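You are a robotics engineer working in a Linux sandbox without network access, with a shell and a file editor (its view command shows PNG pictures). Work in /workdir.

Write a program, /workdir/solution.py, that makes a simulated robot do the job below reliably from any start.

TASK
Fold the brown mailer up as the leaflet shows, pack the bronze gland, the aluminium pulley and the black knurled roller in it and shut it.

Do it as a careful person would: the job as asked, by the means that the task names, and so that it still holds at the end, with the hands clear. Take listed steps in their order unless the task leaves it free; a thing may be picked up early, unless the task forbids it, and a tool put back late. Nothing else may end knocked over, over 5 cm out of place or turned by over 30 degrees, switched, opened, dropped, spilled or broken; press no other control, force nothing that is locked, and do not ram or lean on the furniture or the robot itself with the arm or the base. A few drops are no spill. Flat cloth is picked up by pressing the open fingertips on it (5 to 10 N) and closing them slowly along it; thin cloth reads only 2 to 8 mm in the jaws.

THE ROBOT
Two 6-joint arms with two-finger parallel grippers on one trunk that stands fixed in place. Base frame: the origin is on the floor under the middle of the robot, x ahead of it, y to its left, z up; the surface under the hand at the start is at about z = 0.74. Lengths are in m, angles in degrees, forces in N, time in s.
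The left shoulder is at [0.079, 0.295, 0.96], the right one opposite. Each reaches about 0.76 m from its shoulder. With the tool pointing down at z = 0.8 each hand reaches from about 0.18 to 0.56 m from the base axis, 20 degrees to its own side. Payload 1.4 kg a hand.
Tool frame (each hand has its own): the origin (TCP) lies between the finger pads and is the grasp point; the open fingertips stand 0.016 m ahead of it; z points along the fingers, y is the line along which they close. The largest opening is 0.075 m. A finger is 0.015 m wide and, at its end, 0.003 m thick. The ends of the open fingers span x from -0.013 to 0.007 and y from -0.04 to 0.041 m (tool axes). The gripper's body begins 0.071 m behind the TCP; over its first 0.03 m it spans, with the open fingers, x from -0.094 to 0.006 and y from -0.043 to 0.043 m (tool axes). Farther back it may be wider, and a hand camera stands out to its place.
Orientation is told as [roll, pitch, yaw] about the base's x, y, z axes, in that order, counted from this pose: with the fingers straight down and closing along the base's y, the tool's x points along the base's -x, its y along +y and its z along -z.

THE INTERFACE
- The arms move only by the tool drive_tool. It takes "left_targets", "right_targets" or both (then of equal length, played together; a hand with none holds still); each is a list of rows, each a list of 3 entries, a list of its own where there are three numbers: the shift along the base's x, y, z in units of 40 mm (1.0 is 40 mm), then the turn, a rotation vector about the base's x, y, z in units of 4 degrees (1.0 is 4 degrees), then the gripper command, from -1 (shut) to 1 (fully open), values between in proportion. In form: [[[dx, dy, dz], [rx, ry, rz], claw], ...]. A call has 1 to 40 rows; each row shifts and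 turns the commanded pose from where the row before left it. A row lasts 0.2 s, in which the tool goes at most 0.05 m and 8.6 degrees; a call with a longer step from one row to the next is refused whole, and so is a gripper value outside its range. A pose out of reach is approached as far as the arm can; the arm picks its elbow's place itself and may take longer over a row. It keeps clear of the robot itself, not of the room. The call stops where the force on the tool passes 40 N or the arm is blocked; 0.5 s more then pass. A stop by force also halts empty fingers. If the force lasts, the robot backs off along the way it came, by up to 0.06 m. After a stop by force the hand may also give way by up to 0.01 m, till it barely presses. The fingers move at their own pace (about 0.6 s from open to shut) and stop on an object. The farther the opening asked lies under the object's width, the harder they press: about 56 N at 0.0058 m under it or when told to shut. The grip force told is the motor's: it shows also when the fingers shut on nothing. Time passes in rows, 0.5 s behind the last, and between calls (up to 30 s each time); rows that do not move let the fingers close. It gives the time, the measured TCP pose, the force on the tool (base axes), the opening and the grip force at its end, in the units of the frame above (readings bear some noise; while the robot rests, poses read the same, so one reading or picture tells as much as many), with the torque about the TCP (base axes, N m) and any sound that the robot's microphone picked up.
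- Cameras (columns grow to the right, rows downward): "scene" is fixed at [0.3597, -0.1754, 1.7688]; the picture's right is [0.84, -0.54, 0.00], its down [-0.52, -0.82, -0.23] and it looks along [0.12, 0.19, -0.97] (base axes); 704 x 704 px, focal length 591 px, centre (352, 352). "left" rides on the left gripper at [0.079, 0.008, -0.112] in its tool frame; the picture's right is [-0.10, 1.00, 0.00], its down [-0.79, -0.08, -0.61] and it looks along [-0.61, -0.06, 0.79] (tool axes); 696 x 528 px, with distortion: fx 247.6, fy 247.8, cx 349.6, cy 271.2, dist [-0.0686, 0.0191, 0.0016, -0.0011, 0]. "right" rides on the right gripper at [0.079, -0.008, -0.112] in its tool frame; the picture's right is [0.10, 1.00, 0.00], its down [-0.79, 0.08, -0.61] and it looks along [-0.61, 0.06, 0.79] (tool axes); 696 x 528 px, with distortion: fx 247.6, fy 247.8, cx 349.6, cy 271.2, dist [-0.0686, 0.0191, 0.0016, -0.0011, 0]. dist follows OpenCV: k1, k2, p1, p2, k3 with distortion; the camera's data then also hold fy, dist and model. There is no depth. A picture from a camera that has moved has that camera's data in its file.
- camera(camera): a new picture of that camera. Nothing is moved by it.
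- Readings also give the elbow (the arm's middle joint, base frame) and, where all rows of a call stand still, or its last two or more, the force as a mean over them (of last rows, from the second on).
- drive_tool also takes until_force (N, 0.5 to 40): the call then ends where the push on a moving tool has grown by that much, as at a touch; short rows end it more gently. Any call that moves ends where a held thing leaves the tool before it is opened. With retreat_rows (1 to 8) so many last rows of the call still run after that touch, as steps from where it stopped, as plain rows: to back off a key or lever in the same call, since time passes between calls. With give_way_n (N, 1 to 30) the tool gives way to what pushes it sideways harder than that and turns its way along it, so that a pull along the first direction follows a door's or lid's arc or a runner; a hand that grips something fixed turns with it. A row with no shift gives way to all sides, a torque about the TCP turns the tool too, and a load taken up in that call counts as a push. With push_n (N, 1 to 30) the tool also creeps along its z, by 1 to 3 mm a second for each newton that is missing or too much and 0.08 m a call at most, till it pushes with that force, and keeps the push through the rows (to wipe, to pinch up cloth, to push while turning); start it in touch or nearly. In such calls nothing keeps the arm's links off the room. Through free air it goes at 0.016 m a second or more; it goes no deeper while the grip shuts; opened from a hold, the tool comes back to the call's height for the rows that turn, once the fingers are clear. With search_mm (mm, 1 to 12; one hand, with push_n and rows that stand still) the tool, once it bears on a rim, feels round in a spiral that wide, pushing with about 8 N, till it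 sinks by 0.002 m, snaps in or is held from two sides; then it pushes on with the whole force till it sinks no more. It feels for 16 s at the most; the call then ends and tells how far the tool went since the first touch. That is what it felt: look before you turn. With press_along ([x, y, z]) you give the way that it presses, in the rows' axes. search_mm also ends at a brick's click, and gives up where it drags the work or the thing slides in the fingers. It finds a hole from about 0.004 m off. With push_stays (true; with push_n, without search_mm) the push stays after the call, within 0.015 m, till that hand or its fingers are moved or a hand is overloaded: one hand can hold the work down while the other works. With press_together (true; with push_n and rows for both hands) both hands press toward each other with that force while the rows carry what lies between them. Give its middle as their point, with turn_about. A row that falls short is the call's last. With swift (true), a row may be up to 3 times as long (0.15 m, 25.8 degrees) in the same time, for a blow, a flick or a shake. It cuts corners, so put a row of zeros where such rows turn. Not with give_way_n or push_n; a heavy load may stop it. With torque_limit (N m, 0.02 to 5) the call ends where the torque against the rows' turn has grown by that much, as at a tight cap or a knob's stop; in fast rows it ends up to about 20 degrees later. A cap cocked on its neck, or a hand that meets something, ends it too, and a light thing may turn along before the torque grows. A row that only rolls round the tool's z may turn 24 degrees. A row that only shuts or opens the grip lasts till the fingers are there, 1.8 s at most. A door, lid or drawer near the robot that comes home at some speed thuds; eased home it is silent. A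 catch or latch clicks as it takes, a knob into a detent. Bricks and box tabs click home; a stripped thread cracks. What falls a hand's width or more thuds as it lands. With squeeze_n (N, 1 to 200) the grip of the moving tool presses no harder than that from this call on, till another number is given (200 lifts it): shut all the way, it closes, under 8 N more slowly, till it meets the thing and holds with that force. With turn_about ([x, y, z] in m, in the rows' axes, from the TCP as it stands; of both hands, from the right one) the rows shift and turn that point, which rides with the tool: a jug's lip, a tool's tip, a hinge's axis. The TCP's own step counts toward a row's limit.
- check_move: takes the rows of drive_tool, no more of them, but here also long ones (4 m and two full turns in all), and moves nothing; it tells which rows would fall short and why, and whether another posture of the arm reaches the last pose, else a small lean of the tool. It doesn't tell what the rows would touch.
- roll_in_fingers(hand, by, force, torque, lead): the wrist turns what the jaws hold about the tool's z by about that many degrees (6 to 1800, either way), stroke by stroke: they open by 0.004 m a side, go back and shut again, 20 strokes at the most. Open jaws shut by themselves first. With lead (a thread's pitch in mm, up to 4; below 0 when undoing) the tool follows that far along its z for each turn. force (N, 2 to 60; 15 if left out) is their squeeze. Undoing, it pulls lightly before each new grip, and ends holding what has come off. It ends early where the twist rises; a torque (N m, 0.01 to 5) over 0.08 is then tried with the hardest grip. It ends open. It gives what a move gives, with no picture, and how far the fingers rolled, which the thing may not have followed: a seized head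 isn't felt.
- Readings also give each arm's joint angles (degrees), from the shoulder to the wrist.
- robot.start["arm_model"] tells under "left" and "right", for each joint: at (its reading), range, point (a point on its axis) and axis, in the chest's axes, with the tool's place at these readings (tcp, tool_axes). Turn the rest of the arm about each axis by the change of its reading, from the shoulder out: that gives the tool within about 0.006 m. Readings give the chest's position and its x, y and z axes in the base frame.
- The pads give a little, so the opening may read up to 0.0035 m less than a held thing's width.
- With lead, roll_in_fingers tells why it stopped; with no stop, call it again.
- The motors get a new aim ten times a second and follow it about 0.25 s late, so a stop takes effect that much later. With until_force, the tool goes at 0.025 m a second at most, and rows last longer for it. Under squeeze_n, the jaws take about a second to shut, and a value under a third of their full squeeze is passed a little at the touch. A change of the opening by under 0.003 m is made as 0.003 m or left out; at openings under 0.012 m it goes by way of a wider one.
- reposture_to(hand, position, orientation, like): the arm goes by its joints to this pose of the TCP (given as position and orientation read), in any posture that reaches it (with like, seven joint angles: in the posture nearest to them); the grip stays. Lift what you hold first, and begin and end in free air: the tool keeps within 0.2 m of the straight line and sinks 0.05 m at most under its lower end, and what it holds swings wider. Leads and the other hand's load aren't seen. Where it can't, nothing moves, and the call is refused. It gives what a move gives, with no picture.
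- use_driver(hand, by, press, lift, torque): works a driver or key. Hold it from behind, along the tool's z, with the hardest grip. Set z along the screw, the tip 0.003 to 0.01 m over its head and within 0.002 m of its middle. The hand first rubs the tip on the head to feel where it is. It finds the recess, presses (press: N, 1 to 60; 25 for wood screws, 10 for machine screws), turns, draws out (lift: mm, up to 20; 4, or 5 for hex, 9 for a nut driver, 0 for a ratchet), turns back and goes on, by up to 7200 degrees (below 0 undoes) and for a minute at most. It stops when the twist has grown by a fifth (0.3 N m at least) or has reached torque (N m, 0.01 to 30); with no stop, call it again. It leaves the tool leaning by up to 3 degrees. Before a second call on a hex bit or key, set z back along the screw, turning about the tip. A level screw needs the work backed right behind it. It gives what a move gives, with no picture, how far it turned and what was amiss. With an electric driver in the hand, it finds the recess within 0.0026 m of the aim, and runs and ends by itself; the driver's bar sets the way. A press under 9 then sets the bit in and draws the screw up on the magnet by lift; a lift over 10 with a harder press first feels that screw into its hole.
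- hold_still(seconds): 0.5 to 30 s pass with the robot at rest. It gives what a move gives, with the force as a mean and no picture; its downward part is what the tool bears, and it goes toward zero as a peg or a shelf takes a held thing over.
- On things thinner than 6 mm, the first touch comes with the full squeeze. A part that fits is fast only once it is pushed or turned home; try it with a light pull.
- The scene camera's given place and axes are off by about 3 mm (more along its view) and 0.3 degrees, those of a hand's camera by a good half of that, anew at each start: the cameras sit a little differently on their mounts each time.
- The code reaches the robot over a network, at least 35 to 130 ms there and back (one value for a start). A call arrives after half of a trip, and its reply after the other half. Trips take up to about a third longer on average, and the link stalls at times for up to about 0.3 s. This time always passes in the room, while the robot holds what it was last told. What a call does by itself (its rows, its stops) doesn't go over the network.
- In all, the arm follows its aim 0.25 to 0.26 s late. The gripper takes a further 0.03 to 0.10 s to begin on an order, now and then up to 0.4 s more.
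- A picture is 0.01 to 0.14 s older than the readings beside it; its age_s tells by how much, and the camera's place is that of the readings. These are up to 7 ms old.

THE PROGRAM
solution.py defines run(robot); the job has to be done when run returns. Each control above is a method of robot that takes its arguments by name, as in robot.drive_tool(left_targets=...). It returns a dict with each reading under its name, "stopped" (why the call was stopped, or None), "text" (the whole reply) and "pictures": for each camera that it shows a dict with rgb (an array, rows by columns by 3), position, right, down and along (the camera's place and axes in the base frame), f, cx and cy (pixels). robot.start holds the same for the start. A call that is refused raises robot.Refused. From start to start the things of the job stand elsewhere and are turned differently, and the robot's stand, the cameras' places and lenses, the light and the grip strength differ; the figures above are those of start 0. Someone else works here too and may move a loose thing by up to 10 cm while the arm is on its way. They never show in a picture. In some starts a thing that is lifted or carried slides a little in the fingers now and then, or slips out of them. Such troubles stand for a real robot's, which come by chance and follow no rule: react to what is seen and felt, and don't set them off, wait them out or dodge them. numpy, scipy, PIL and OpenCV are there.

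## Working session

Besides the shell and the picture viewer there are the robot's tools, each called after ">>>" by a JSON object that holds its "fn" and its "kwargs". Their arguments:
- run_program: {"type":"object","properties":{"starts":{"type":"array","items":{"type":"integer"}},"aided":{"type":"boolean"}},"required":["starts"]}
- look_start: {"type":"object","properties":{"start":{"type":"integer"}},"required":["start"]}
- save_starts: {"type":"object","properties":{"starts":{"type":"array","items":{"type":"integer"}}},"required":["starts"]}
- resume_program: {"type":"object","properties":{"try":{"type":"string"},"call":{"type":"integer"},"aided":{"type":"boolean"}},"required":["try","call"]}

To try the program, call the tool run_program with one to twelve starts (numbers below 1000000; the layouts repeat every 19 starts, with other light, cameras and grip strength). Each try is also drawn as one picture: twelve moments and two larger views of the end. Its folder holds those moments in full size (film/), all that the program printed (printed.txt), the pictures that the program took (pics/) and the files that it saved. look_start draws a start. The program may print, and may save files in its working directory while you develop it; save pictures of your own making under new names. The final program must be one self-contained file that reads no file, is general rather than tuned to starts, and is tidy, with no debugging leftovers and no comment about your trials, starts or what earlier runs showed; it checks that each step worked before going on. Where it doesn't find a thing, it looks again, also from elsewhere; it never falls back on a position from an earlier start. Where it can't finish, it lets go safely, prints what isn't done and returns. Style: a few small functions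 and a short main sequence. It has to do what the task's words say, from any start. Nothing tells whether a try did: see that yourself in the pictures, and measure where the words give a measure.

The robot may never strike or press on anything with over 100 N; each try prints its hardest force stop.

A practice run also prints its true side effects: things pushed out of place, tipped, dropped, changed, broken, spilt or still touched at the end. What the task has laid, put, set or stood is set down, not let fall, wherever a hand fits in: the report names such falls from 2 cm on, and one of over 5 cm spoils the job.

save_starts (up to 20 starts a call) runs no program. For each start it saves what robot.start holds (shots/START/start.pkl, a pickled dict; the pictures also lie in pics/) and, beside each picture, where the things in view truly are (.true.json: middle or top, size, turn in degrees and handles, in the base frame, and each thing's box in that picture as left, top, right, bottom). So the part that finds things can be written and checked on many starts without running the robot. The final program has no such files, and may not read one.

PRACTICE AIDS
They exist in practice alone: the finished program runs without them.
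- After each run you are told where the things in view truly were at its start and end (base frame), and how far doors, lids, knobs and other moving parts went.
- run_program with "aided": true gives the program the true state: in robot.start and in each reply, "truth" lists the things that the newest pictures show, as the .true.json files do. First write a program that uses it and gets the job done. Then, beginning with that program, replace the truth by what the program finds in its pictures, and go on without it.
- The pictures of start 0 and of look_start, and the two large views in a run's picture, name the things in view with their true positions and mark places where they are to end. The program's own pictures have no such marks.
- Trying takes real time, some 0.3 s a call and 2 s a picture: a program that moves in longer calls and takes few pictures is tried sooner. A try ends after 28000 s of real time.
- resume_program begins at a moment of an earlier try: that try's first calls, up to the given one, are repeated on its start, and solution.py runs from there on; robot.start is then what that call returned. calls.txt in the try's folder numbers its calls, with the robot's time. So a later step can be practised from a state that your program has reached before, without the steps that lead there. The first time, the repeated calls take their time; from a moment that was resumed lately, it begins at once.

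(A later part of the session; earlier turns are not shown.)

```bash
cd /workdir && cat src/d_rig.py src/e_prepare.py
```

```text
# ---------------------------------------------------------------- the robot as a whole

TABLE = on_table(0, 0)
TIP_TO_TCP = pose(up(-TIP))
UNLIMITED = 200


def in_rows(start, keys, pace):
    """Keyframes cut into steps that one row can take. Each is a dict of side -> (pose, opening)."""
    rows = []
    for key in keys:
        steps = {side: difference(start[side] @ TIP_TO_TCP, goal @ TIP_TO_TCP) for side, (goal, _) in key.items()}
        count = 1 + int(max(max(length(step[:3]) / pace, length(step[3:]) / 8) for step in steps.values()))
        for share in np.arange(1, count + 1) / count:
            rows.append({side: (nudged(start[side] @ TIP_TO_TCP, share * steps[side]) @ pose(up(TIP)), key[side][1]) for side in key})
        start = {side: goal for side, (goal, _) in key.items()}
    return rows


class Rig:
    """The robot, with what is known of its arms and cameras, of the mailer, the parts and the room.

    Aims are in the mailer's frame unless another is given.
    """

    def __init__(self, robot):
        self.robot = robot
        self.arms = {side: Arm(name, robot.start) for side, name in SIDES.items()}
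        self.tables = {camera: table_colour(picture) for camera, picture in robot.start["pictures"].items()}
        self.scene = camera_pose(robot.start["pictures"]["scene"])
        self.mailer, self.room, self.feet = flat_mailer(), None, {}
        self.locked, self.clicks, self.swaying = set(), 0, False

    def call(self, control, **arguments):
        try:
            reply = getattr(self.robot, control)(**arguments)
        except self.robot.Refused as refusal:
            raise Failed(f"the robot refused a move: {refusal}")
        for arm in self.arms.values():
            arm.read(reply)
        self.clicks += reply["text"].count("click")
        self.swaying = control == "drive_tool"
        return reply

    def drive(self, rows, **options):
        """Drive along rows of poses. A stop takes both arms' commands back to their readings; a harmless one is undone."""
        while rows:
            before = {side: (arm.told, arm.told_opening, arm.reading) for side, arm in self.arms.items()}
            targets = {side: [] for side in rows[0]}
            for row in rows[:40]:
                for side, (goal, opening) in row.items():
                    arm = self.arms[side]
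                    step = difference(arm.told @ TIP_TO_TCP, goal @ TIP_TO_TCP).round(4)
                    targets[side].append([list(step[:3] / 40), list(step[3:] / 4), float(2 * opening / FULL_OPENING - 1)])
                    arm.told, arm.told_opening = goal, opening
            reply = self.call("drive_tool", **{f"{SIDES[side]}_targets": targets[side] for side in targets}, **options)
            done = 40
            if reply["stopped"]:
                for side, arm in self.arms.items():
                    arm.told = arm.reading if length(difference(before[side][0], arm.told)) > 0.1 else before[side][2]
                    arm.sag_known = False
                require("held thing left" in reply["stopped"], reply["stopped"])
                done = int(re.search(r"row (\d+)", reply["stopped"])[1])
                goals = {**{side: state[:2] for side, state in before.items()}, **rows[done - 1]}
                self.drive(in_rows({side: arm.told for side, arm in self.arms.items()}, [goals], 15))
            rows = rows[done:]
        return reply

    def together(self, paths, pace=10, frame=None, **options):
        """Move hands through lists of aims, in step. The pace is in mm a row."""
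        keys = [{} for _ in range(max(map(len, paths.values())))]
        for side, aims in paths.items():
            arm = self.arms[side]
            angles, opening = arm.angles, arm.told_opening
            for number, key in enumerate(keys):
                aim = aims[min(number, len(aims) - 1)]
                goal, angles = arm.order(aim, frame_of(self.mailer) if frame is None else frame, angles)
                opening = opening if aim.opening is None else aim.opening
                key[side], arm.loaded = (goal, opening), length(aim.force) > 3
        return self.drive(in_rows({side: self.arms[side].told for side in paths}, keys, pace), **options)

    def move(self, side, *aims, **options):
        self.together({side: aims}, **options)

    def fly_together(self, paths, pace=30, frame=None, trust=0.15):
        """Move to places in free air, and learn how far the arms come to rest from their commands."""
        reply = self.together(paths, pace, frame)
        for arm in (self.arms[side] for side in paths):
            surprise = difference(arm.reading, arm.told) - arm.sag
            if "short by" in reply["text"] and length(surprise) > 8:
                arm.told = nudged(arm.reading, arm.sag)
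            elif trust:
                arm.sag += surprise * (trust if arm.sag_known and length(surprise) < 14 else 0.8)
                arm.sag_known = True

    def fly(self, side, *aims, **options):
        self.fly_together({side: aims}, **options)

    def settle(self, side, aim, frame=None):
        """Come to rest exactly at a place in free air."""
        for _ in range(4):
            self.fly(side, aim, pace=15, frame=frame, trust=0.8)
            miss = self.here(side, aim.at, frame).point - aim.point
            if length(miss[:2]) < 1.2:
                return
        require(length(miss) < 6, f"the {SIDES[side]} hand does not get to its place")

    def here(self, side, at=NOTHING, frame=None):
        """The aim that a hand holds now."""
        tip = np.linalg.inv(frame_of(self.mailer) if frame is None else frame) @ self.arms[side].tip()
        return Aim(place(tip, at), tip[:3, :3], at)

    def jaws(self, side, opening, squeeze=UNLIMITED):
        """Open or shut a hand where it stands. Returns the opening that it gets to."""
        self.drive([{side: (self.arms[side].told, opening)}] * 3, squeeze_n=squeeze)
        return self.arms[side].opening

    def wait(self, seconds):
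        self.call("hold_still", seconds=seconds)

    def view(self, side=None):
        """A new picture from a hand's camera or, with no side, from the scene camera."""
        if self.swaying:
            self.wait(0.8)
        camera = SIDES.get(side, "scene")
        picture = self.robot.camera(camera=camera)["pictures"][camera]
        hiding = [shape for other, arm in self.arms.items() for shape in arm.solids(other != side)]
        if side is None:
            return View(picture, self.tables[camera], self.scene, (1, 0.05), hiding)
        arm = self.arms[side]
        corrected = arm.camera(camera_pose(picture), arm.angles, arm.errors)
        return View(picture, self.tables[camera], corrected, (5, 1.5) if arm.loaded else (1, 0.3), hiding)

    def look(self, expected=None, doubt=12.0, drift=3.0, sides=SIDES):
        """Bring the mailer up to date. Creases that have moved are given with their likely angles. Returns it."""
        views, expected = [self.view()] + [self.view(side) for side in sides], expected or {}
        guess = {**self.mailer, **expected}
        spreads = {name: 0.01 if name in self.locked else doubt if name in expected else 2.0 for name in CREASES}
        for reach in (drift, 16.0, 55.0):
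            for view in views:
                view.pose = view.given
            found = fit_mailer(views, guess, {**spreads, "x": reach, "y": reach, "yaw": 1 + reach / 4})
            if agreement(views, found)[1] > 0.62:
                self.mailer = found
                return found
        raise Failed("the mailer does not look as it should")


# ---------------------------------------------------------------- getting ready

STATION = {"x": 392.0, "y": 0.0, "yaw": -90.0}
TABLE_TOP = grid(np.arange(200, 880, 5.0), np.arange(-570, 571, 5.0)).reshape(-1, 3)
PARKING_Y = 440.0
PRESS_SPOTS = np.array([(side * x, y, 0) for side in SIDES for x, y in (
    (210, -28), (210, 28), (131, -32), (131, 32), (120, 85), (120, -85), (112, 175), (50, 255), (60, 200), (60, 145), (60, 88), (60, 0), (60, -90))])


def from_shoulder(side, points):
    return np.asarray(points)[..., :2] - (60, -300 * side)


def reaching(side, point, tilt):
    """Tool axes over a point of the table, with the fingers tilted away from the shoulder."""
    x, y = from_shoulder(side, point)
    return turn("z", np.degrees(np.arctan2(y, x))) @ turn("y", -tilt) @ TOOL_DOWN


def stand_aside(rig, x=250, y=430, tilt=0):
    aims = {side: [Aim(vec(x, -side * y, 200), reaching(side, (x, -side * y), tilt))] for side in SIDES}
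    rig.fly_together(aims, 40, TABLE)


def stand_by(rig, sides=SIDES):
    """Hands to where they are clear of the mailer and their cameras see it."""
    rig.fly_together({side: [Aim(vec(side * 235, -20, 160), lean(side, 30, 15))] for side in sides}, 35, frame_of(STATION))


def find_blank(rig):
    for x, y in ((250, 430), (380, 480)):
        stand_aside(rig, x, y)
        view = rig.view()
        view.slack = np.repeat((4, 0.3), 3)
        mailer = search_place(view, flat_mailer(420), 260, range(0, 360, 6), 8)
        mailer, _ = refine([view], mailer, {"x": 50, "y": 50, "yaw": 20}, (10, 6, 4, 3, 2.5))
        if agreement([view], mailer)[1] > 0.62:
            rig.mailer, rig.scene = mailer, view.pose
            rig.feet = find_parts([view], TABLE_TOP)
            rig.room = Room(view, mailer, rig.feet.values())
            return
    raise Failed("the flat mailer is not to be seen")


def sight_blank(rig, side):
    """Learn from a hand's picture of the flat mailer where its camera truly is."""
    arm, view = rig.arms[side], rig.view(side)
    if len(arm.sightings) < 3:
        seeming = search_place(view, rig.mailer, 44, range(-9, 10, 3), 4)
        view.pose = frame_of(rig.mailer) @ np.linalg.inv(frame_of(seeming)) @ view.pose
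    view.slack = np.repeat((12, 3), 3)
    _, information = refine([view], rig.mailer, {}, (20, 14, 9, 6, 4, 3, 2.5))
    score, share = agreement([view], rig.mailer)
    if share > 0.65 and score > 30:
        arm.calibrate(view.reported, view.pose, information[-6:, -6:])


def calibrate(rig):
    """Show the flat mailer to both hands' cameras from postures like those of the job."""
    for arm in rig.arms.values():
        arm.sightings = []
    before = rig.look(sides=())
    for x, y, z, *attitude in ((150, 0, 160, 0, 0, 0), (130, 110, 110, 10, 25, 35), (140, -50, 100, 35, 0, 90), (140, -20, 90, 5, -12, 90),
                               (110, 40, 130, 62, 0, 90), (120, 20, 100, 0, 42, 0), (170, -10, 90, 55, 5, 0), (110, 150, 100, 55, 0, 0, 15)):
        rig.fly_together({side: [Aim(vec(side * x, y, z), lean(side, *attitude))] for side in SIDES}, 35, frame_of(STATION))
        for side in SIDES:
            sight_blank(rig, side)
    stand_by(rig)
    after = rig.look(sides=())
    require(length(difference(frame_of(before), frame_of(after))) < 2.5, "the mailer moved while it was measured")
    require(all(len(arm.sightings) >= 5 for arm in rig.arms.values()), "a hand's camera does not make out the mailer")


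# ---------------------------------------------------------------- handling the parts

def whereabouts(rig, part):
    """Where a part stands. One that is lost is looked for all over the table, from more and more places."""
    for posture in ((250, 430, 0), (330, 230, 5), (470, 400, 25), (480, 160, 30)):
        if part not in rig.feet:
            stand_aside(rig, *posture)
            rig.feet.update(find_parts([rig.view(), rig.view(LEFT), rig.view(RIGHT)], TABLE_TOP))
    require(part in rig.feet, f"the {part.name} is not to be seen")
    return rig.feet[part]


def see_again(rig, part, side, reach):
    """Look near where a part was, and note where it is now or that it is lost."""
    found = find_parts([rig.view(), rig.view(side)], grid_around(rig.feet.pop(part), reach, 4))
    if part in found:
        rig.feet[part] = found[part]
    return part in found


def side_of(foot):
    return LEFT if foot[1] > 0 else RIGHT


def tilt_for(foot):
    return interp(length(from_shoulder(side_of(foot), foot)), (380, 500, 600, 700), (0, 22, 37, 52))


def grip_at(side, foot, tilt):
    axes = reaching(side, foot, tilt)
    return Aim(vec(*(foot[:2] + 6 * axes[:2, 2]), foot[2] - TABLE_Z + 2), axes)


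def holds(rig, side, part):
    return abs(rig.arms[side].opening + 2 - 2 * part.radius) < 7


def draw_in(rig, part):
    """Take a far part between the very ends of the fingers and drag it nearer."""
    foot, side = rig.feet[part], side_of(rig.feet[part])
    outward = np.append(from_shoulder(side, foot), 0)
    grip = Aim(foot - up(TABLE_Z - 7) - unit(outward) * max(-3, length(outward) - 712), reaching(side, foot, 54))
    nearer = grip.by(*(-80 * unit(outward)))
    rig.move(side, nearer.by(0, 0, 12), grip, grip, pace=12, frame=TABLE)
    rig.jaws(side, 0, 25)
    rig.move(side, nearer, frame=TABLE)
    rig.jaws(side, FULL_OPENING)
    rig.feet[part] = foot - 80 * unit(outward)


def pick_up(rig, part, least_tilt):
    """Take a part off the table. Returns the hand's side and its tilt."""
    for _ in range(6):
        foot = whereabouts(rig, part)
        side, tilt = side_of(foot), max(tilt_for(foot), least_tilt)
        above = grip_at(side, foot, tilt).back(interp(tilt, (25, 45), (25, 110))).opened(FULL_OPENING)
        rig.fly(side, above.by(0, 0, 70), above.by(0, 0, 35), frame=TABLE)
        if not see_again(rig, part, side, 130) or length(rig.feet[part] - foot) > 20:
            continue
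        if length(from_shoulder(side, foot)) > 670:
            draw_in(rig, part)
            continue
        grip = grip_at(side, rig.feet[part], tilt)
        rig.move(side, grip.back(25).by(0, 0, 12), grip.pushing(0, 0, -1.5), pace=12, frame=TABLE)
        rig.jaws(side, 0, 55)
        if holds(rig, side, part):
            rig.move(side, grip.by(0, 0, 30), pace=15, frame=TABLE)
            return side, tilt
        rig.jaws(side, FULL_OPENING)
    raise Failed(f"the {part.name} cannot be picked up")


def parking_spot(rig, part, side):
    others = [foot for other, foot in rig.feet.items() if other != part]
    spots = [vec(x, -side * PARKING_Y, TABLE_Z) for x in (365, 455, 545)]
    return max(spots, key=lambda spot: min([length(spot - foot) for foot in others] + [76]))


def park(rig, part):
    """Set a part down at the side, out of the mailer's way and within easy reach."""
    for _ in range(4):
        foot = whereabouts(rig, part)
        if abs(foot[1]) > PARKING_Y - 35 and foot[0] > 340 and tilt_for(foot) < 30:
            return
        side, tilt = pick_up(rig, part, tilt_for(parking_spot(rig, part, side_of(foot))))
        rig.feet[part] = parking_spot(rig, part, side)
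        grip = grip_at(side, rig.feet[part], tilt)
        rig.move(side, grip.by(0, 0, 30), pace=25, frame=TABLE)
        if holds(rig, side, part):
            rig.move(side, grip.pushing(0, 0, -1), pace=4, frame=TABLE)
        rig.jaws(side, FULL_OPENING)
        rig.fly(side, grip.by(0, 0, 40), grip.by(0, 0, 100), frame=TABLE)
        see_again(rig, part, side, 40)
    raise Failed(f"the {part.name} cannot be put aside")


# ---------------------------------------------------------------- moving the mailer

def way_to(rig, goal):
    """The shift and turn that take the mailer to a goal, as far as the room allows."""
    goal, now = rig.room.fitted({**rig.mailer, **goal}), rig.mailer
    return vec(goal["x"] - now["x"], goal["y"] - now["y"], wrap(goal["yaw"] - now["yaw"]))


def arrived(way, distance=12, angle=4):
    return length(way[:2]) < distance and abs(way[2]) < angle


def frames_along(rig, way):
    stages = [{name: rig.mailer[name] + share * change for name, change in zip(("x", "y", "yaw"), way)}
              for share in np.linspace(0, 1, 2 + int(abs(way[2]) / 12))[1:]]
    return [frame_of(rig.mailer)] + [frame_of(rig.room.fitted({**rig.mailer, **stage})) for stage in stages]


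def expect_at(rig, frame):
    rig.mailer = {**rig.mailer, "x": frame[0, 3], "y": frame[1, 3], "yaw": np.degrees(np.arctan2(frame[1, 0], frame[0, 0]))}


def pressing_paths(rig, frames, press):
    """For each hand the path of the best spot to press on while the mailer goes through some frames, if there is one."""
    tracks = np.array([place(frame, PRESS_SPOTS) for frame in frames]).swapaxes(0, 1) - up(TABLE_Z - 2)
    reach = {side: np.linalg.norm(from_shoulder(side, tracks), axis=2) for side in SIDES}
    usable = {side: np.flatnonzero(((tracks[..., 0] > max(255, rig.room.near_edge + 20)) & (abs(reach[side] - 395) < 165)).all(1))
              for side in SIDES}
    pairs = [(np.linalg.norm(tracks[i, 0] - tracks[j, 0]) - 2 * max(reach[LEFT][i].max(), reach[RIGHT][j].max(), 480), i, j)
             for i in usable[LEFT] for j in usable[RIGHT] if (tracks[i, :, 1] - tracks[j, :, 1]).min() > 120]
    paths = {}
    for side, spot in zip(SIDES, max(pairs, default=())[1:]):
        axes = [turn("z", STATION["yaw"]) @ lean(side, 20, back, 90) for back in interp(reach[side][spot], (400, 560), (0, 24))]
        paths[side] = [Aim(*aim).pushing(0, 0, -press) for aim in zip(tracks[spot], axes)]
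    return paths


def stroke(rig, way, press=9.0):
    """Slide the flat mailer along a way, or a part of it, under one fingertip of each hand."""
    for share in ((1, 1, 1), (1, 1, 0.6), (0.6, 0.6, 0.3), (0.5, 0.5, 0)):
        frames = frames_along(rig, way * share)
        paths = pressing_paths(rig, frames, press)
        if paths:
            break
    require(paths, "the hands cannot reach the mailer")
    rig.fly_together({side: [path[0].pushing(0, 0, 0).by(0, 0, z).opened(0) for z in (60, 7)] for side, path in paths.items()}, 40, TABLE)
    rig.together({side: [path[0]] * 2 for side, path in paths.items()}, 10, TABLE)
    rig.together({side: [b.pushing(*(b.force + (0.35 * press + 1.5) * unit(b.point - a.point))) for a, b in zip(path, path[1:])]
                  for side, path in paths.items()}, 15, TABLE)
    rig.fly_together({side: [path[-1]] + [path[-1].pushing(0, 0, 0).by(0, 0, z) for z in (2, 70)] for side, path in paths.items()}, 25, TABLE)
    expect_at(rig, frames[-1])
    rig.look(drift=22)


def working_side(rig):
    """The side that the lid points to while the front wall is folded."""
    return RIGHT if abs(wrap(rig.mailer["yaw"] + 180)) < 90 else LEFT


def slide_sideways(rig):
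    """Turn the flat mailer so that its front wall faces one of the hands."""
    stand_by(rig)
    rig.look()
    side = working_side(rig)
    for _ in range(9):
        way = way_to(rig, {"x": STATION["x"], "y": -45.0 * side, "yaw": -90.0 - 72 * side})
        if arrived(way):
            return
        stroke(rig, vec(*(way[:2] * min(1.1, 130 / length(way[:2]))), np.clip(1.15 * way[2], -42, 42)))
    raise Failed("the mailer does not slide to its place")
```

```bash
cd /workdir && cat src/f_fold.py
```

```text
# ---------------------------------------------------------------- folding in general

ELASTIC_ANGLE = 9.5
KEPT_SHARE = 0.63
DWELL = 6.0


def fold_for(rest):
    """How far a crease has to be folded to stay at an angle once it has sprung back."""
    return ELASTIC_ANGLE + rest / KEPT_SHARE


def rest_after(fold):
    return KEPT_SHARE * (fold - ELASTIC_ANGLE)


def stages(start, end, step):
    return np.linspace(start, end, 2 + int(abs(end - start) / step))[1:]


def sweep(rig, side, arc, angles, force, most):
    """Push a finger along an arc of aims, and learn the load from how far it lags."""
    drift = np.zeros(3)
    for number, angle in enumerate([*angles] + [angles[-1]] * 3):
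        aim, ahead = arc(angle), unit(arc(angle + 1).point - arc(angle - 1).point)
        drift -= ahead * (drift @ ahead)
        rig.move(side, aim.by(*drift).pushing(*(force * ahead)), pace=12)
        lag = aim.point - rig.here(side, aim.at).point
        if number + 1 >= len(angles) and (lag @ ahead < 2.5 or force == most):
            return
        force = np.clip(force + 0.2 * lag @ ahead, 0, most)
        drift += np.clip(0.6 * (lag - ahead * (lag @ ahead)), -4, 4)


def press_over(rig, side, arc, crease, target):
    """Press the front or back wall on from 135 degrees, which bends its ears back. Returns the angle reached."""
    outward, force, angle = -PANELS[crease].hinge[1] / -54, 5.0, 135.0
    while angle < target - 1 and force < 29:
        rig.move(side, arc(angle + 3).pushing(0, -0.25 * outward * force, -force))
        _, y, z = rig.here(side).point
        angle = 183 - np.degrees(np.arctan2(z - CARD / 2, 54 - outward * y))
        force += np.clip(0.5 * (target - angle), 1.5, 5)
    rig.move(side, arc(angle).pushing(0, -0.17 * outward * force, -0.7 * force))
    return min(angle, 165)


def hold_down(rig, side, aim, force, approach=110):
    rig.fly(side, aim.by(0, 0, 2).back(approach).opened(0), aim.by(0, 0, 4), pace=25)
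    rig.move(side, aim.pushing(0, 0, -force), pace=12)


def back_away(rig, side, distance):
    here = rig.here(side)
    rig.fly(side, here, here.back(distance), pace=18)


def pinch_up(rig, side, spot, outward, squeeze, angles):
    """With one fingertip on the floor, pinch the edge of the front or back wall and roll the hand to lift it."""
    def rolled(angle, gap):
        return Aim(vec(*spot, CARD), lean(side, 0, outward * angle, 90), (0, outward * side * gap, 0))

    gap = rig.arms[side].told_opening / 2 + 2
    flat, force = rolled(-6, gap), (0, -4 * outward, -24)
    rig.fly(side, flat.by(0, 0, 50), flat.by(0, 0, 18))
    rig.settle(side, flat.by(0, 0, 10))
    rig.move(side, flat, flat.pushing(0, 0, -24), flat.pushing(*force))
    gap = rig.jaws(side, 0, squeeze) / 2 + 2
    require(gap > 25, "the fingers missed the wall's edge")
    for angle in angles:
        rig.move(side, rolled(angle, gap).pushing(*force)._replace(twist=vec(0.25 * outward, 0, 0)))
    return rolled(angles[-1], FULL_OPENING / 2 + 1)


def end_pinch(rig, side, pinch, way_out):
    rig.together({side: [pinch.pushing(0, 0, -12).opened(FULL_OPENING)]}, 40, squeeze_n=UNLIMITED)
    rig.fly(side, pinch, pinch.by(*way_out), pace=20)


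# ---------------------------------------------------------------- the front and back walls

def lift_flap(rig):
    """Bend the flap up a little, so that it can be gripped."""
    side = working_side(rig)
    for _ in range(3):
        if rig.mailer["flap"] > 16:
            return
        rig.jaws(side, FULL_OPENING)
        pinch = pinch_up(rig, side, (0, 218), 1, 15, stages(0, 48, 7))
        rig.wait(DWELL / 2)
        end_pinch(rig, side, pinch, (0, -30, 45))
        rig.look({"flap": 22})
    raise Failed("the flap does not lift")


def raise_back(rig):
    """Swing the back wall up by the flap. The flap is bent back meanwhile, which keeps the lid's crease straight."""
    side = working_side(rig)

    def arc(angle, flap, load=0.0):
        force = turn("x", angle) @ (0, load, 2 * load)
        return Aim(on_panel("flap", (side * 15, 262, 0), flap, 0, angle), lean(side, 30, max(angle + flap, 33) - 90, 90),
                   force=force, twist=vec(-0.24 * load, 0, 0))

    seen = rig.look()
    if seen["back"] > 40:
        return
    grip = arc(seen["back"], seen["flap"] + seen["lid"])
    outside = grip.by(*(turn("x", seen["back"] + seen["flap"] + seen["lid"]) @ (side * 19, 34, 0)))
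    rig.fly(side, outside.by(0, 0, 70).opened(20), outside.by(0, 0, 20))
    hold_down(rig, -side, Aim(vec(0, 15, CARD), lean(-side, 38, swing=85)), 16)
    rig.settle(side, outside)
    rig.move(side, grip)
    require(rig.jaws(side, 0, 40) > 1.0, "the fingers missed the flap")
    rig.move(side, *[arc(angle, max(32 - angle, 8), 1) for angle in stages(seen["back"], 104, 10)], pace=14)
    rig.wait(DWELL / 2)
    rig.move(side, *[arc(angle, 20) for angle in stages(104, 52, 12)], pace=18)
    rig.jaws(side, 30)
    back_away(rig, side, 60)
    back_away(rig, -side, 160)
    rig.fly(side, Aim(vec(0, 160, 235), lean(side, 20, -10, 90)), Aim(vec(0, 50, 170), lean(side, 10, -20, 90)))
    require(rig.look({"back": 50, "lid": 0, "flap": 20}, drift=6)["back"] > 40, "the back wall does not stay raised")


def fold_front(rig):
    """Fold the front wall over so far that it will stay nearly upright."""
    holder = working_side(rig)
    pusher = -holder

    def arc(angle, radius=None):
        point = (55 * pusher, -54 - (radius or interp(angle, (20, 45, 130), (51, 52, 54))), interp(angle, (20, 50), (-9, -3)))
        axes = lean(pusher, interp(angle, (20, 60, 140), (58, 55, 25)), swing=interp(angle, (20, 90, 140), (95, 100, 115)))
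        return Aim(on_panel("front", point, angle), axes)

    angle = rig.look()["front"]
    wedge = Aim(vec(55 * pusher, -135, 10), arc(0).axes)
    rig.fly(pusher, wedge.by(0, -55, 60).opened(0), wedge.by(0, -50, 15))
    if angle < 16:
        rig.jaws(holder, FULL_OPENING)
        pinch = pinch_up(rig, holder, (22 * holder, -49.5), -1, 14, (6, 12, 17, 22))
        require(rig.look({"front": 20}, 6)["front"] > 12, "the front wall did not lift")
        rig.move(pusher, wedge, arc(17), arc(23), pace=15)
        end_pinch(rig, holder, pinch, (0, 25, 35))
        angle = 23
    else:
        rig.move(pusher, wedge.by(0, 0, 0.3 * angle), arc(angle - 8), pace=15)
    hold_down(rig, holder, Aim(vec(-15 * holder, 15, CARD), lean(holder, 0, -22, 90)), 20, 35)
    target = fold_for(83)
    for _ in range(3):
        sweep(rig, pusher, arc, stages(angle, 138, 16), 5, 9)
        press_over(rig, pusher, arc, "front", target)
        rig.wait(DWELL)
        angle = 62
        rig.move(pusher, *map(arc, stages(138, angle, 20)), pace=25)
        rest = rig.look({"front": 83, **dict.fromkeys(ears("front"), -5)}, 15)["front"]
        require(rest > 50, "the finger slipped off the front wall")
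        if rest > 76:
            break
        target = min(162, target + (83 - rest) / KEPT_SHARE)
    rig.fly(pusher, arc(angle, 90), Aim(vec(100 * pusher, -230, 130), lean(pusher, 30, swing=80)))
    back_away(rig, holder, 110)
    require(rig.look({"front": rest}, 4)["front"] > 66, "the front wall does not stay up")


def ears(wall):
    return [f"{word} {wall} ear" for word in SIDES.values()]


def front_grip(side, angle, x=40, out=35):
    return Aim(on_panel("front", (side * x, -96, 0), angle), lean(side, out, 90 - angle, 90))


def grip_front(rig, side, squeeze=30, **posture):
    grip = front_grip(side, np.clip(rig.mailer["front"], 78, 98), **posture)
    rig.fly(side, grip.by(0, 0, 80).opened(36), grip.by(0, 0, 40))
    rig.settle(side, grip)
    require(rig.jaws(side, 0, squeeze) > 1.0, "the fingers missed the front wall")


def let_go_upward(rig, side, opening, height=55):
    here = rig.here(side)
    rig.move(side, here, pace=25)
    rig.jaws(side, opening)
    rig.fly(side, here.by(0, 0, height), pace=20)


def carry(rig):
    """Take the mailer by its front wall and bring it to the station, with the lid away from the robot."""
    for _ in range(4):
        way = way_to(rig, STATION)
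        if arrived(way, 10, 4):
            return
        side = working_side(rig)
        grip_front(rig, side, 15, x=25, out=8)
        frames, here = frames_along(rig, way), rig.here(side)
        rig.move(side, *[here.carried(np.linalg.inv(frames[0]) @ frame) for frame in frames[1:]], pace=20)
        expect_at(rig, frames[-1])
        let_go_upward(rig, side, 36, 70)
        stand_by(rig)
        rig.look({"front": rig.mailer["front"]}, 6, drift=12)
    raise Failed("the mailer does not follow the hand")


def fold_back(rig):
    """Fold the back wall over so far that it will stay upright."""
    def arc(angle):
        point = (-55, 54 + interp(angle, (95, 125), (110, 56)), interp(angle, (95, 125), (-8, -3)))
        axes = lean(LEFT, interp(angle, (95, 130, 170), (62, 30, 20)), interp(angle, (75, 90), (-14, 0)), interp(angle, (95, 135), (0, 80)),
                    interp(angle, (45, 75, 90, 120, 170), (5, -4, -8, -25, -10)))
        return Aim(on_panel("back", point, angle), axes, opening=0)

    def beside(angle):
        return Aim(arc(angle).point + (-110, 0, 20), lean(LEFT, 62, swing=15), opening=0)

    start = min(rig.look()["back"], 90) - 8
    hold_down(rig, RIGHT, Aim(vec(185, 0, CARD), lean(RIGHT, 35)), 20)
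    rig.move(LEFT, beside(start), *map(arc, [start, *stages(start, 100, 16), 110, 120, 130, 138]), pace=20)
    target = press_over(rig, LEFT, arc, "back", fold_for(93))
    rig.wait(DWELL + 4)
    rig.fly(LEFT, arc(target), *map(arc, stages(target, 76, 10)), beside(76), pace=25)
    back_away(rig, RIGHT, 70)
    stand_by(rig)
    require(rig.look({"back": 92, "lid": 0, "flap": 20, **dict.fromkeys(ears("back"), -30)}, drift=5)["back"] > 80, "the back wall does not stay up")


def set_back_upright(rig, side=RIGHT):
    """Nudge the back wall till it stands just short of upright, where the side walls pass both it and the wings."""
    extra = 0.0
    for _ in range(5):
        angle = rig.mailer["back"]
        if 85 < angle < 90.7:
            return
        way = np.sign(88 - angle)

        def arc(at, x=60):
            axes = lean(side, 62, swing=interp(at, (45, 100), (15, -5))) if way > 0 else lean(side, 30, 56)
            return Aim(on_panel("back", (side * x, 204, -5 * way), at), axes, opening=0)

        clear = angle - 12 * way
        rig.fly(side, arc(clear, 200), arc(clear))
        for _ in range(3):
            rig.move(side, arc(88 + way * (extra - 1.5)).pushing(0, -0.7 * way, 0), pace=8)
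            rig.move(side, arc(88 - 14 * way), pace=15)
            angle = rig.look({"back": 88}, 5, sides=(-side,))["back"]
            if way * (88 - angle) < 2.5:
                break
            extra += way * (88 - angle)
        rig.fly(side, arc(88 - 14 * way, 200))
        stand_by(rig, [side])
        extra = 0.0
    raise Failed("the back wall does not stay upright")


# ---------------------------------------------------------------- the ears

def hold_by_front(rig, side, angle):
    """Grip the front wall, stand it at an angle, draw the mailer to the station and press it down."""
    grip_front(rig, side)
    frames = frames_along(rig, way_to(rig, STATION))
    expect_at(rig, frames[-1])
    rig.move(side, front_grip(side, angle), front_grip(side, angle), front_grip(side, angle).pushing(0, 0, -14), pace=12)
    rig.look({"front": angle}, 4, drift=max(3, length(difference(frames[0], frames[-1])) / 2))


def fold_back_ear(rig, side, target):
    name, wall = f"{SIDES[side]} back ear", min(rig.mailer["back"], 90)

    def arc(angle):
        point = (side * interp(angle, (120, 170), (136, 132)), interp(angle, (0, 40, 90), (65, 67, 78)), -4)
        axes = lean(side, interp(angle, (120, 170), (60, 52)), swing=interp(angle, (0, 90, 140, 175), (0, 5, 30, 55)))
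        return Aim(on_panel(name, point, angle, interp(angle, (30, 90, 140), (wall, min(wall, 89), 78))), axes)

    way_in = ((220, 20, 100), (190, 116, 50), (113, 116, 16), (116, 88, 13))
    rig.fly(side, *[Aim(vec(side * x, y, z), arc(0).axes, opening=0) for x, y, z in way_in], pace=25, trust=0)
    sweep(rig, side, arc, stages(-45, target, 19), 2, 5)
    rig.wait(DWELL)
    rig.fly(side, *map(arc, stages(target, 75, 20)), arc(75).by(side * 50, -10, 60), pace=25)
    return rig.look({name: rest_after(target), "back": 82})[name]


def fold_front_ear(rig, side, target, opening=55):
    name, wall = f"{SIDES[side]} front ear", rig.mailer["front"]

    def arc(angle):
        axes = lean(side, 40, 0, 90, interp(angle, (0, 90), (15, 0)))
        return Aim(on_panel(name, (side * 133, -85, -4), angle, wall), axes, (0, -side * (opening / 2 + 1), 0), opening=opening)

    start = min(rig.mailer[name], 85) - 25
    rig.fly(side, arc(start).by(side * 40, 0, 100), arc(start).by(0, 0, 70), arc(start))
    sweep(rig, side, arc, stages(start, target, 22), 1.5, 5)
    rig.wait(DWELL)
    rig.fly(side, *map(arc, stages(target, 72, 20)), arc(72).by(0, 0, 70), pace=25)
    return rig.look({name: rest_after(target)})[name]


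def fold_ears(rig, side):
    """Fold both ears of one side in, while the other hand holds the front wall."""
    hold_by_front(rig, -side, 84)
    for wall, fold in (("back", fold_back_ear), ("front", fold_front_ear)):
        target = fold_for(98)
        for _ in range(3):
            if rig.mailer[f"{SIDES[side]} {wall} ear"] < 87:
                target = min(176, target + max(0, 98 - fold(rig, side, target)) / KEPT_SHARE)
        require(rig.mailer[f"{SIDES[side]} {wall} ear"] > 82, f"the {SIDES[side]} {wall} ear does not stay in")
    let_go_upward(rig, -side, 30)
    stand_by(rig)
    rig.look({"front": 84}, 4)


# ---------------------------------------------------------------- the double side walls

def side_wall(side, outer, top, inner):
    return {f"{SIDES[side]} {name}": angle for name, angle in (("outer", outer), ("top", top), ("inner", inner))}


def straddle(side, x=94, z=22):
    """The fingers on both sides of a double wall, with the palm on its top."""
    axes, palm = lean(side, 0, 46), vec(6, 0, -75)
    return Aim(vec(side * x, 32, z) + axes @ palm, axes, palm)


def lift_side_wall(rig, side):
    """Tip the mailer so that a finger gets under the flat side wall, set it down again and raise the wall."""
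    def arc(angle):
        point = on_panel(f"{SIDES[side]} outer", (side * 216.3, -5, interp(angle, (20, 50), (-9, -3))), angle)
        return Aim(point, lean(side, interp(angle, (20, 50, 90), (58, 50, 25)), interp(angle, (20, 60, 90), (0, 20, 30))))

    if f"{SIDES[-side]} inner" in rig.locked:
        rig.fly(-side, straddle(-side).by(0, -20, 70).opened(40), straddle(-side).by(0, -10, 35))
        rig.settle(-side, straddle(-side, z=28))
        rig.move(-side, straddle(-side).pushing(0, 0, -12))
        require(rig.jaws(-side, 0, 25) > 5, "the fingers missed the double wall")
        grip, tipping = straddle(-side, 95, 23), pose(up(6)) @ about((-100 * side, 0, 0), turn("y", -6 * side))
    else:
        hold_by_front(rig, -side, 90)
        grip, tipping = front_grip(-side, 90), pose(up(10)) @ about((0, 54, 0), turn("x", -9) @ turn("y", -3 * side))
    wedge = Aim(vec(side * 255, -5, 12), arc(0).axes, opening=0)
    rig.together({-side: [grip, grip.carried(tipping)], side: [wedge.by(-side * 35, -15, 140), wedge.by(side * 7, 0, 58)]}, 20)
    rig.move(side, wedge, wedge.by(-side * 35, 0, 0), pace=15)
    rig.together({-side: [grip, grip.pushing(0, 0, -13)], side: [arc(17), arc(22)]})
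    require(rig.look(side_wall(side, 14, 7, 6), 6, drift=4)[f"{SIDES[side]} outer"] > 7, "the finger did not get under the side wall")
    rig.move(side, *map(arc, (35, 50, 65, 80, 90)), pace=15)
    require(rig.look(side_wall(side, 83, 8, 7), 8)[f"{SIDES[side]} outer"] > 70, "the side wall did not come up")


def roll_side_wall(rig, side):
    """With one finger behind the raised wall, roll its inner half over the ears and down."""
    def rolling(x, z, out, push=(0, 0), opening=48):
        point = vec(side * x, interp(z, (30, 100), (28, 10)), z)
        axes = lean(side, out, interp(z, (30, 100), (46, 35)))
        return Aim(point, axes, (0, side * opening / 2, 0), vec(side * push[0], 0, push[1]), opening=opening)

    rig.move(side, *[rolling(101, 116, 25, opening=opening) for opening in (10, 20, 30, 40, 48)])
    rig.move(side, rolling(85, 112, 25, (-2.5, 0)), rolling(70, 99, 25, (-2, -2)), rolling(66, 78, 25, (-1, -4)),
             rolling(65, 68, 25, (0, -4.5)), pace=8)
    rig.move(side, rolling(56, 65, 25, (-2, -4)), rolling(54, 47, 15, (-2, -3)), pace=8)
    rig.move(side, rolling(53, 32, 8, (-2, -2)), pace=8)
    for opening in (34, 21):
        rig.jaws(side, opening)
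        rig.move(side, straddle(side, 99 - opening / 2, 28), pace=8)


def seat_side_wall(rig, side):
    """Squeeze the double wall, ease the grip and press on its top till the tabs click into the floor."""
    rig.clicks = 0
    for _ in range(3):
        rig.jaws(side, 0, 30)
        rig.move(side, straddle(side, z=27), pace=8)
        rig.jaws(side, 14)
        rig.jaws(side, 0, 10)
        for force in (12, 20, 25):
            rig.move(side, straddle(side).pushing(0, 0, -force), pace=8)
            if rig.clicks >= 2:
                return
        rig.move(side, straddle(side, z=28), pace=15)
        rig.jaws(side, 20)


def leave_side_wall(rig, side):
    rig.move(side, straddle(side, z=27), pace=25)
    rig.jaws(side, 50)
    rig.fly(side, straddle(side).by(0, -20, 78), pace=20)


def close_side(rig, side):
    """Raise one side wall, roll it in over the ears and lock it."""
    first = f"{SIDES[-side]} inner" not in rig.locked
    if first:
        set_back_upright(rig, side)
    lift_side_wall(rig, side)
    roll_side_wall(rig, side)
    seat_side_wall(rig, side)
    leave_side_wall(rig, side)
    let_go_upward(rig, -side, 30) if first else leave_side_wall(rig, -side)
    stand_by(rig)
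    closed = {**side_wall(side, 90, 80, 99), f"{SIDES[side]} back ear": 90, f"{SIDES[side]} front ear": 90}
    rig.mailer = {**rig.mailer, **closed}
    seen = rig.look({**side_wall(side, 90, 80, 99), "front": 90, "back": 90}, 5, drift=5)
    require(rig.clicks or abs(seen[f"{SIDES[side]} outer"] - 90) < 3, f"the {SIDES[side]} wall did not lock")
    rig.mailer = {**rig.mailer, **closed}
    rig.locked |= set(closed)
```

```bash
cd /workdir && cat src/g_shut.py src/h_main.py; cat build.sh rs.py lg.sh
```

```text
# ---------------------------------------------------------------- packing

PLACES = dict(zip(PARTS, ((-1, -20, 16, 46), (1, 22, 16, 45), (0, 0, -20, 0))))


def pack(rig, part):
    """Set a part down in the open mailer. The large ones are then pushed along to make room."""
    way, x, y, end = PLACES[part]
    side, tilt = pick_up(rig, part, 33 if way else 18)
    grip = Aim(vec(x, y + 3, CARD + 2), lean(side, 0, tilt))
    del rig.feet[part]
    rig.move(side, rig.here(side).by(0, 0, 10), Aim(vec(side * 190, -20, 45), grip.axes), pace=30)
    rig.move(side, Aim(vec(side * 150, -15, 105), grip.axes), grip.by(0, -12, 97), grip.by(0, 0, 45), pace=30)
    if holds(rig, side, part):
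        miss = (grip.point - rig.here(side).point) * (1, 1, 0)
        rig.move(side, grip.by(*miss).by(0, 0, 15), grip.by(*miss))
    rig.jaws(side, 2 * part.radius + 7)
    rig.fly(side, grip.by(0, 0, 28), pace=12)
    if way:
        behind = Aim(vec(x - way * (part.radius + 10), y + 1, 10), grip.axes)
        rig.jaws(side, 0)
        rig.move(side, behind.by(0, 0, 25), behind, behind.by(way * (end + 7) - x, 0, 0).pushing(way, 0, 0))
        rig.move(side, behind.by(way * (end + 1) - x, 0, 20), pace=12)
    rig.fly(side, Aim(vec(0, -15, 125), grip.axes), pace=25)
    stand_by(rig, [side])
    rig.look()
    require(is_packed(rig, part), f"the {part.name} is not in the mailer")


def is_packed(rig, part):
    floor = place(frame_of(rig.mailer) @ pose(up(CARD - TABLE_Z)), grid(np.arange(-70, 71, 3.0), np.arange(-33, 34, 3.0)).reshape(-1, 3))
    return part in find_parts([rig.view(), rig.view(LEFT), rig.view(RIGHT)], floor, 0.42)


# ---------------------------------------------------------------- the lid

def lid_grip(side):
    return Aim(vec(side * 72, 53, 128), lean(side, 68, 0, 90))


def hold_lid(rig, side):
    rig.fly(side, Aim(vec(side * 210, 10, 150), lean(side, 40, 10, 45), opening=34), lid_grip(side).back(95), lid_grip(side).back(40))
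    rig.settle(side, lid_grip(side))
    require(rig.jaws(side, 0, 45) > 1.0, "the fingers missed the lid")
    rig.move(side, lid_grip(side).pushing(0, 0, -8))
    rig.look()


def release_sideways(rig, side, aim, opening):
    rig.move(side, aim, pace=25)
    rig.jaws(side, opening)
    rig.fly(side, aim.back(100), pace=18)


def fold_flap(rig):
    def arc(angle, x=45):
        point = on_panel("flap", (x, 271.5, interp(angle, (0, 90), (-7, -3))), angle, 0, 90)
        return Aim(point, lean(RIGHT, interp(angle, (0, 90), (62, 52)), interp(angle, (60, 125), (0, 45))), opening=0)

    target = fold_for(75)
    for _ in range(3):
        start = rig.mailer["flap"] - 25
        if start > 42:
            return
        rig.fly(RIGHT, Aim(vec(200, 20, 200), arc(0).axes, opening=0), arc(start, 170), arc(start))
        sweep(rig, RIGHT, arc, stages(start, target, 20), 1.5, 6)
        rig.wait(DWELL)
        rig.fly(RIGHT, *map(arc, stages(target, 45, 20)), arc(45, 170), pace=25)
        target = min(target + (75 - rig.look({"flap": 75})["flap"]) / KEPT_SHARE, 145)
    raise Failed("the flap does not stay folded")


def wing_pinch(side, angle=0):
    """Both a folded wing and the lid between the fingers, with the lid at an angle."""
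    grip = Aim(vec(side * 57, 51, 114.5), lean(side, interp(angle, (15, 60), (70, 72)), 0, 90))
    return grip.carried(about((0, 54, 67.5), turn("x", angle)))


def fold_wing(rig, side, opening=58):
    """Sweep a wing round with one finger of the open hand, then pinch it to the lid."""
    name = f"{SIDES[side]} wing"

    def arc(angle):
        point = on_panel(name, (side * 127, interp(angle, (0, 90), (162.5, 168.5)), -4), angle, 0, 90)
        axes = lean(side, 70, 0, 90, interp(angle, (0, 90), (10, 0)))
        return Aim(point, axes, (0, side * (opening / 2 + 1), 0), opening=opening)

    rig.fly(side, arc(0).by(side * 73, -8, 40), arc(0).by(side * 58, 14, 15), arc(0).by(0, 14, 0))
    rig.move(side, *[arc(angle).pushing(*(2.5 * unit(arc(angle + 1).point - arc(angle).point))) for angle in range(0, 141, 20)], pace=12)
    rig.move(side, wing_pinch(side), pace=8)
    require(rig.jaws(side, 0, 28) > 4, f"the {name} is not between the fingers")
    rig.move(side, wing_pinch(side).pushing(0, 0, -8))
    rig.look({name: 172}, 4)


def crease_lid(rig):
    """Bend the lid forward by its pinched wings, so that it will shut without pushing the mailer away."""
    def bent(side, angle, force):
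        push = force * turn("x", angle) @ (0, -1, 0) - up(interp(angle, (0, 40), (5, 1)))
        return wing_pinch(side, angle).pushing(*push)

    rig.together({side: [bent(side, angle, 1) for angle in (10, 20, 30, 40, 48)] for side in SIDES})
    rig.wait(DWELL)
    rest = rest_after(48)
    rig.together({side: [bent(side, 38, 0), wing_pinch(side, rest)] for side in SIDES})
    for side in SIDES:
        rig.jaws(side, 44)
    rig.fly_together({side: [wing_pinch(side, rest).back(100)] for side in SIDES}, 15)
    rig.look({"lid": rest, **{f"{word} wing": rest_after(172) for word in SIDES.values()}})


def fold_lid_parts(rig):
    """Fold the flap and the wings while one hand or the other holds the lid."""
    hold_lid(rig, LEFT)
    fold_flap(rig)
    fold_wing(rig, RIGHT)
    release_sideways(rig, LEFT, lid_grip(LEFT), 30)
    fold_wing(rig, LEFT)
    crease_lid(rig)
    require(min(rig.mailer[f"{word} wing"] for word in SIDES.values()) > 88, "a wing does not stay folded")


def shut(rig):
    """Push the lid down with one hand while the other guides the flap in behind the front wall."""
    def on_lid(angle, x=-15):
        axes = lean(LEFT, interp(angle, (0, 50, 90), (62, 50, 35)), interp(angle, (50, 90), (0, 10)), 0, interp(angle, (0, 40), (4, 0)))
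        return Aim(on_panel("lid", (x, 205, -interp(angle, (50, 90), (7, 3))), angle, 90), axes, opening=0)

    def pressed(angle, force):
        return on_lid(angle).pushing(*(force * turn("x", angle) @ (0, -1, 0)))

    def on_flap(angle, lid=50, gap=4):
        return Aim(on_panel("flap", (20, 266.5, -gap), angle, lid, 90), lean(RIGHT, 46, 11, 90, 8))

    start, flap, aside = min(rig.mailer["lid"], 45), rig.mailer["flap"], Aim(vec(180, -60, 150), lean(RIGHT, 48, 0, 90), opening=0)
    rig.fly_together({LEFT: [Aim(vec(-190, 50, 160), lean(LEFT, 58, 10, 0, 10), opening=0), on_lid(start - 18, -110), on_lid(start - 12)],
                      RIGHT: [aside]})
    sweep(rig, LEFT, on_lid, (start, (start + 50) / 2, 50), 0.5, 3)
    rig.look({"lid": 47}, 5)
    rig.move(RIGHT, on_flap(flap - 9, gap=28)._replace(axes=aside.axes), on_flap(flap - 5, gap=12), pace=20)
    sweep(rig, RIGHT, on_flap, stages(flap - 10, 112, 14), 1, 5)
    rig.together({RIGHT: [on_flap(112, 54).pushing(0, 3, 0)], LEFT: [pressed(54, 2)]}, 8)
    rig.move(LEFT, *[pressed(angle, 2.5) for angle in (58, 62, 68)], pace=8)
    rig.fly(RIGHT, Aim(vec(35, -70, 95), on_flap(112).axes), aside, pace=20)
    rig.look({"lid": 63, "flap": 107}, 5)
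    rig.move(LEFT, *[pressed(angle, 4) for angle in (75, 83, 90)], pressed(90, 12), pace=8)
    rig.wait(DWELL)
    rig.fly(LEFT, on_lid(90), on_lid(90).by(-15, 0, 60), pace=20)
    stand_by(rig)
    rig.wait(DWELL)
    require(rig.look({"lid": 90, "flap": 88}, 5)["lid"] > 87, "the lid does not stay shut")


# ---------------------------------------------------------------- the job

def let_go(rig):
    """Take all pressure off, open the hands and bring them clear."""
    for side, arm in rig.arms.items():
        here = rig.here(side)
        rig.move(side, here, pace=25)
        rig.jaws(side, min(arm.opening + 45, FULL_OPENING) if arm.opening > 2 else 0)
        rig.fly(side, here.back(35).by(0, 0, 45), here.back(70).by(0, 0, max(45, 120 - here.point[2])), pace=18)
    if rig.mailer["back"] < 20 or abs(wrap(rig.mailer["yaw"] - STATION["yaw"])) < 30:
        stand_by(rig)


def attempt(rig, step, *arguments, tries=3):
    """Do a step; after a failure let go, look anew and try again. Returns what went wrong in the end, if anything."""
    trouble = None
    for _ in range(tries):
        try:
            if trouble and rig.room:
                rig.look({name: rig.mailer[name] for name in CREASES}, 20, drift=16)
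            step(rig, *arguments)
            return None
        except Failed as failure:
            trouble = failure
        try:
            let_go(rig)
        except Failed:
            pass
    return trouble


STEPS = [
    ("find the mailer", find_blank),
    ("measure the arms", calibrate),
    *[(f"put the {part.name} aside", park, part) for part in PARTS],
    ("turn the mailer", slide_sideways),
    ("lift the flap", lift_flap),
    ("raise the back wall", raise_back),
    ("fold the front wall", fold_front),
    ("turn the mailer back", carry),
    ("fold the back wall", fold_back),
    *[(f"fold the {SIDES[side]} ears", fold_ears, side) for side in (LEFT, RIGHT)],
    *[(f"roll in the {SIDES[side]} wall", close_side, side) for side in (RIGHT, LEFT)],
    *[(f"pack the {part.name}", pack, part) for part in PARTS],
    ("fold the flap and the wings", fold_lid_parts),
    ("shut the lid", shut),
]


def run(robot):
    rig = Rig(robot)
    for number, (_, step, *arguments) in enumerate(STEPS):
        trouble = attempt(rig, step, *arguments)
        if trouble:
            print(f"Stopped because {trouble}. Not done:", "; ".join(name for name, *_ in STEPS[number:]))
            return
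    print("The mailer is folded, packed and shut.")
#!/bin/bash
# build.sh            -> clean solution.py ; build.sh dev [extra files] -> with dev hook
cd /workdir; F="src/a_geometry.py src/b_vision.py src/b2_room.py src/c_arms.py src/d_rig.py src/e_prepare.py src/f_fold.py src/g_shut.py src/h_main.py"
if [ "$1" = dev ]; then shift; cat $F src/z_dev.py "$@" > solution.py; else cat $F > solution.py; fi; python3 -m py_compile solution.py
"""rs.py RUN START STEP [UNTIL] [TRIES] -> /tmp/x.py with the state, builds, prints the call to resume from"""
import sys, pickle, base64, zlib, os
run, start, step = map(int, sys.argv[1:4]); until = int(sys.argv[4]) if len(sys.argv) > 4 else 99; tries = int(sys.argv[5]) if len(sys.argv) > 5 else 1
d = f'runs/{run:03d}_start{start}'; n, t, s = pickle.load(open(d+'/states.pkl', 'rb'))['states'][step]
open('/tmp/x.py', 'w').write(f"FROM, UNTIL, TRIES = {int(os.environ.get('FROM', step))}, {until}, {tries}\nPEEK = {os.environ.get('PEEK', '()')}\nSTATE = {base64.b64encode(zlib.compress(s))!r}\n")
os.system('./build.sh dev /tmp/x.py '+os.environ.get('X', '')); print(d[5:], 'call', n, 't', round(t))
#!/bin/bash
# lg.sh RUN START FROM [TO] [mv]
f=$(ls -d /workdir/runs/$(printf %03d $1)_start$2)/log.txt
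awk -v a=$3 -v b=${4:-99} '/=====/{s=$4} s>=a && s<=b' $f | { if [ -z "$5" ]; then grep -v "  mv\|CAL"; else grep -v CAL; fi; } | sed 's/<noted//; s/fly_together<//; s/  */ /g' | cut -c1-${W:-190}
```

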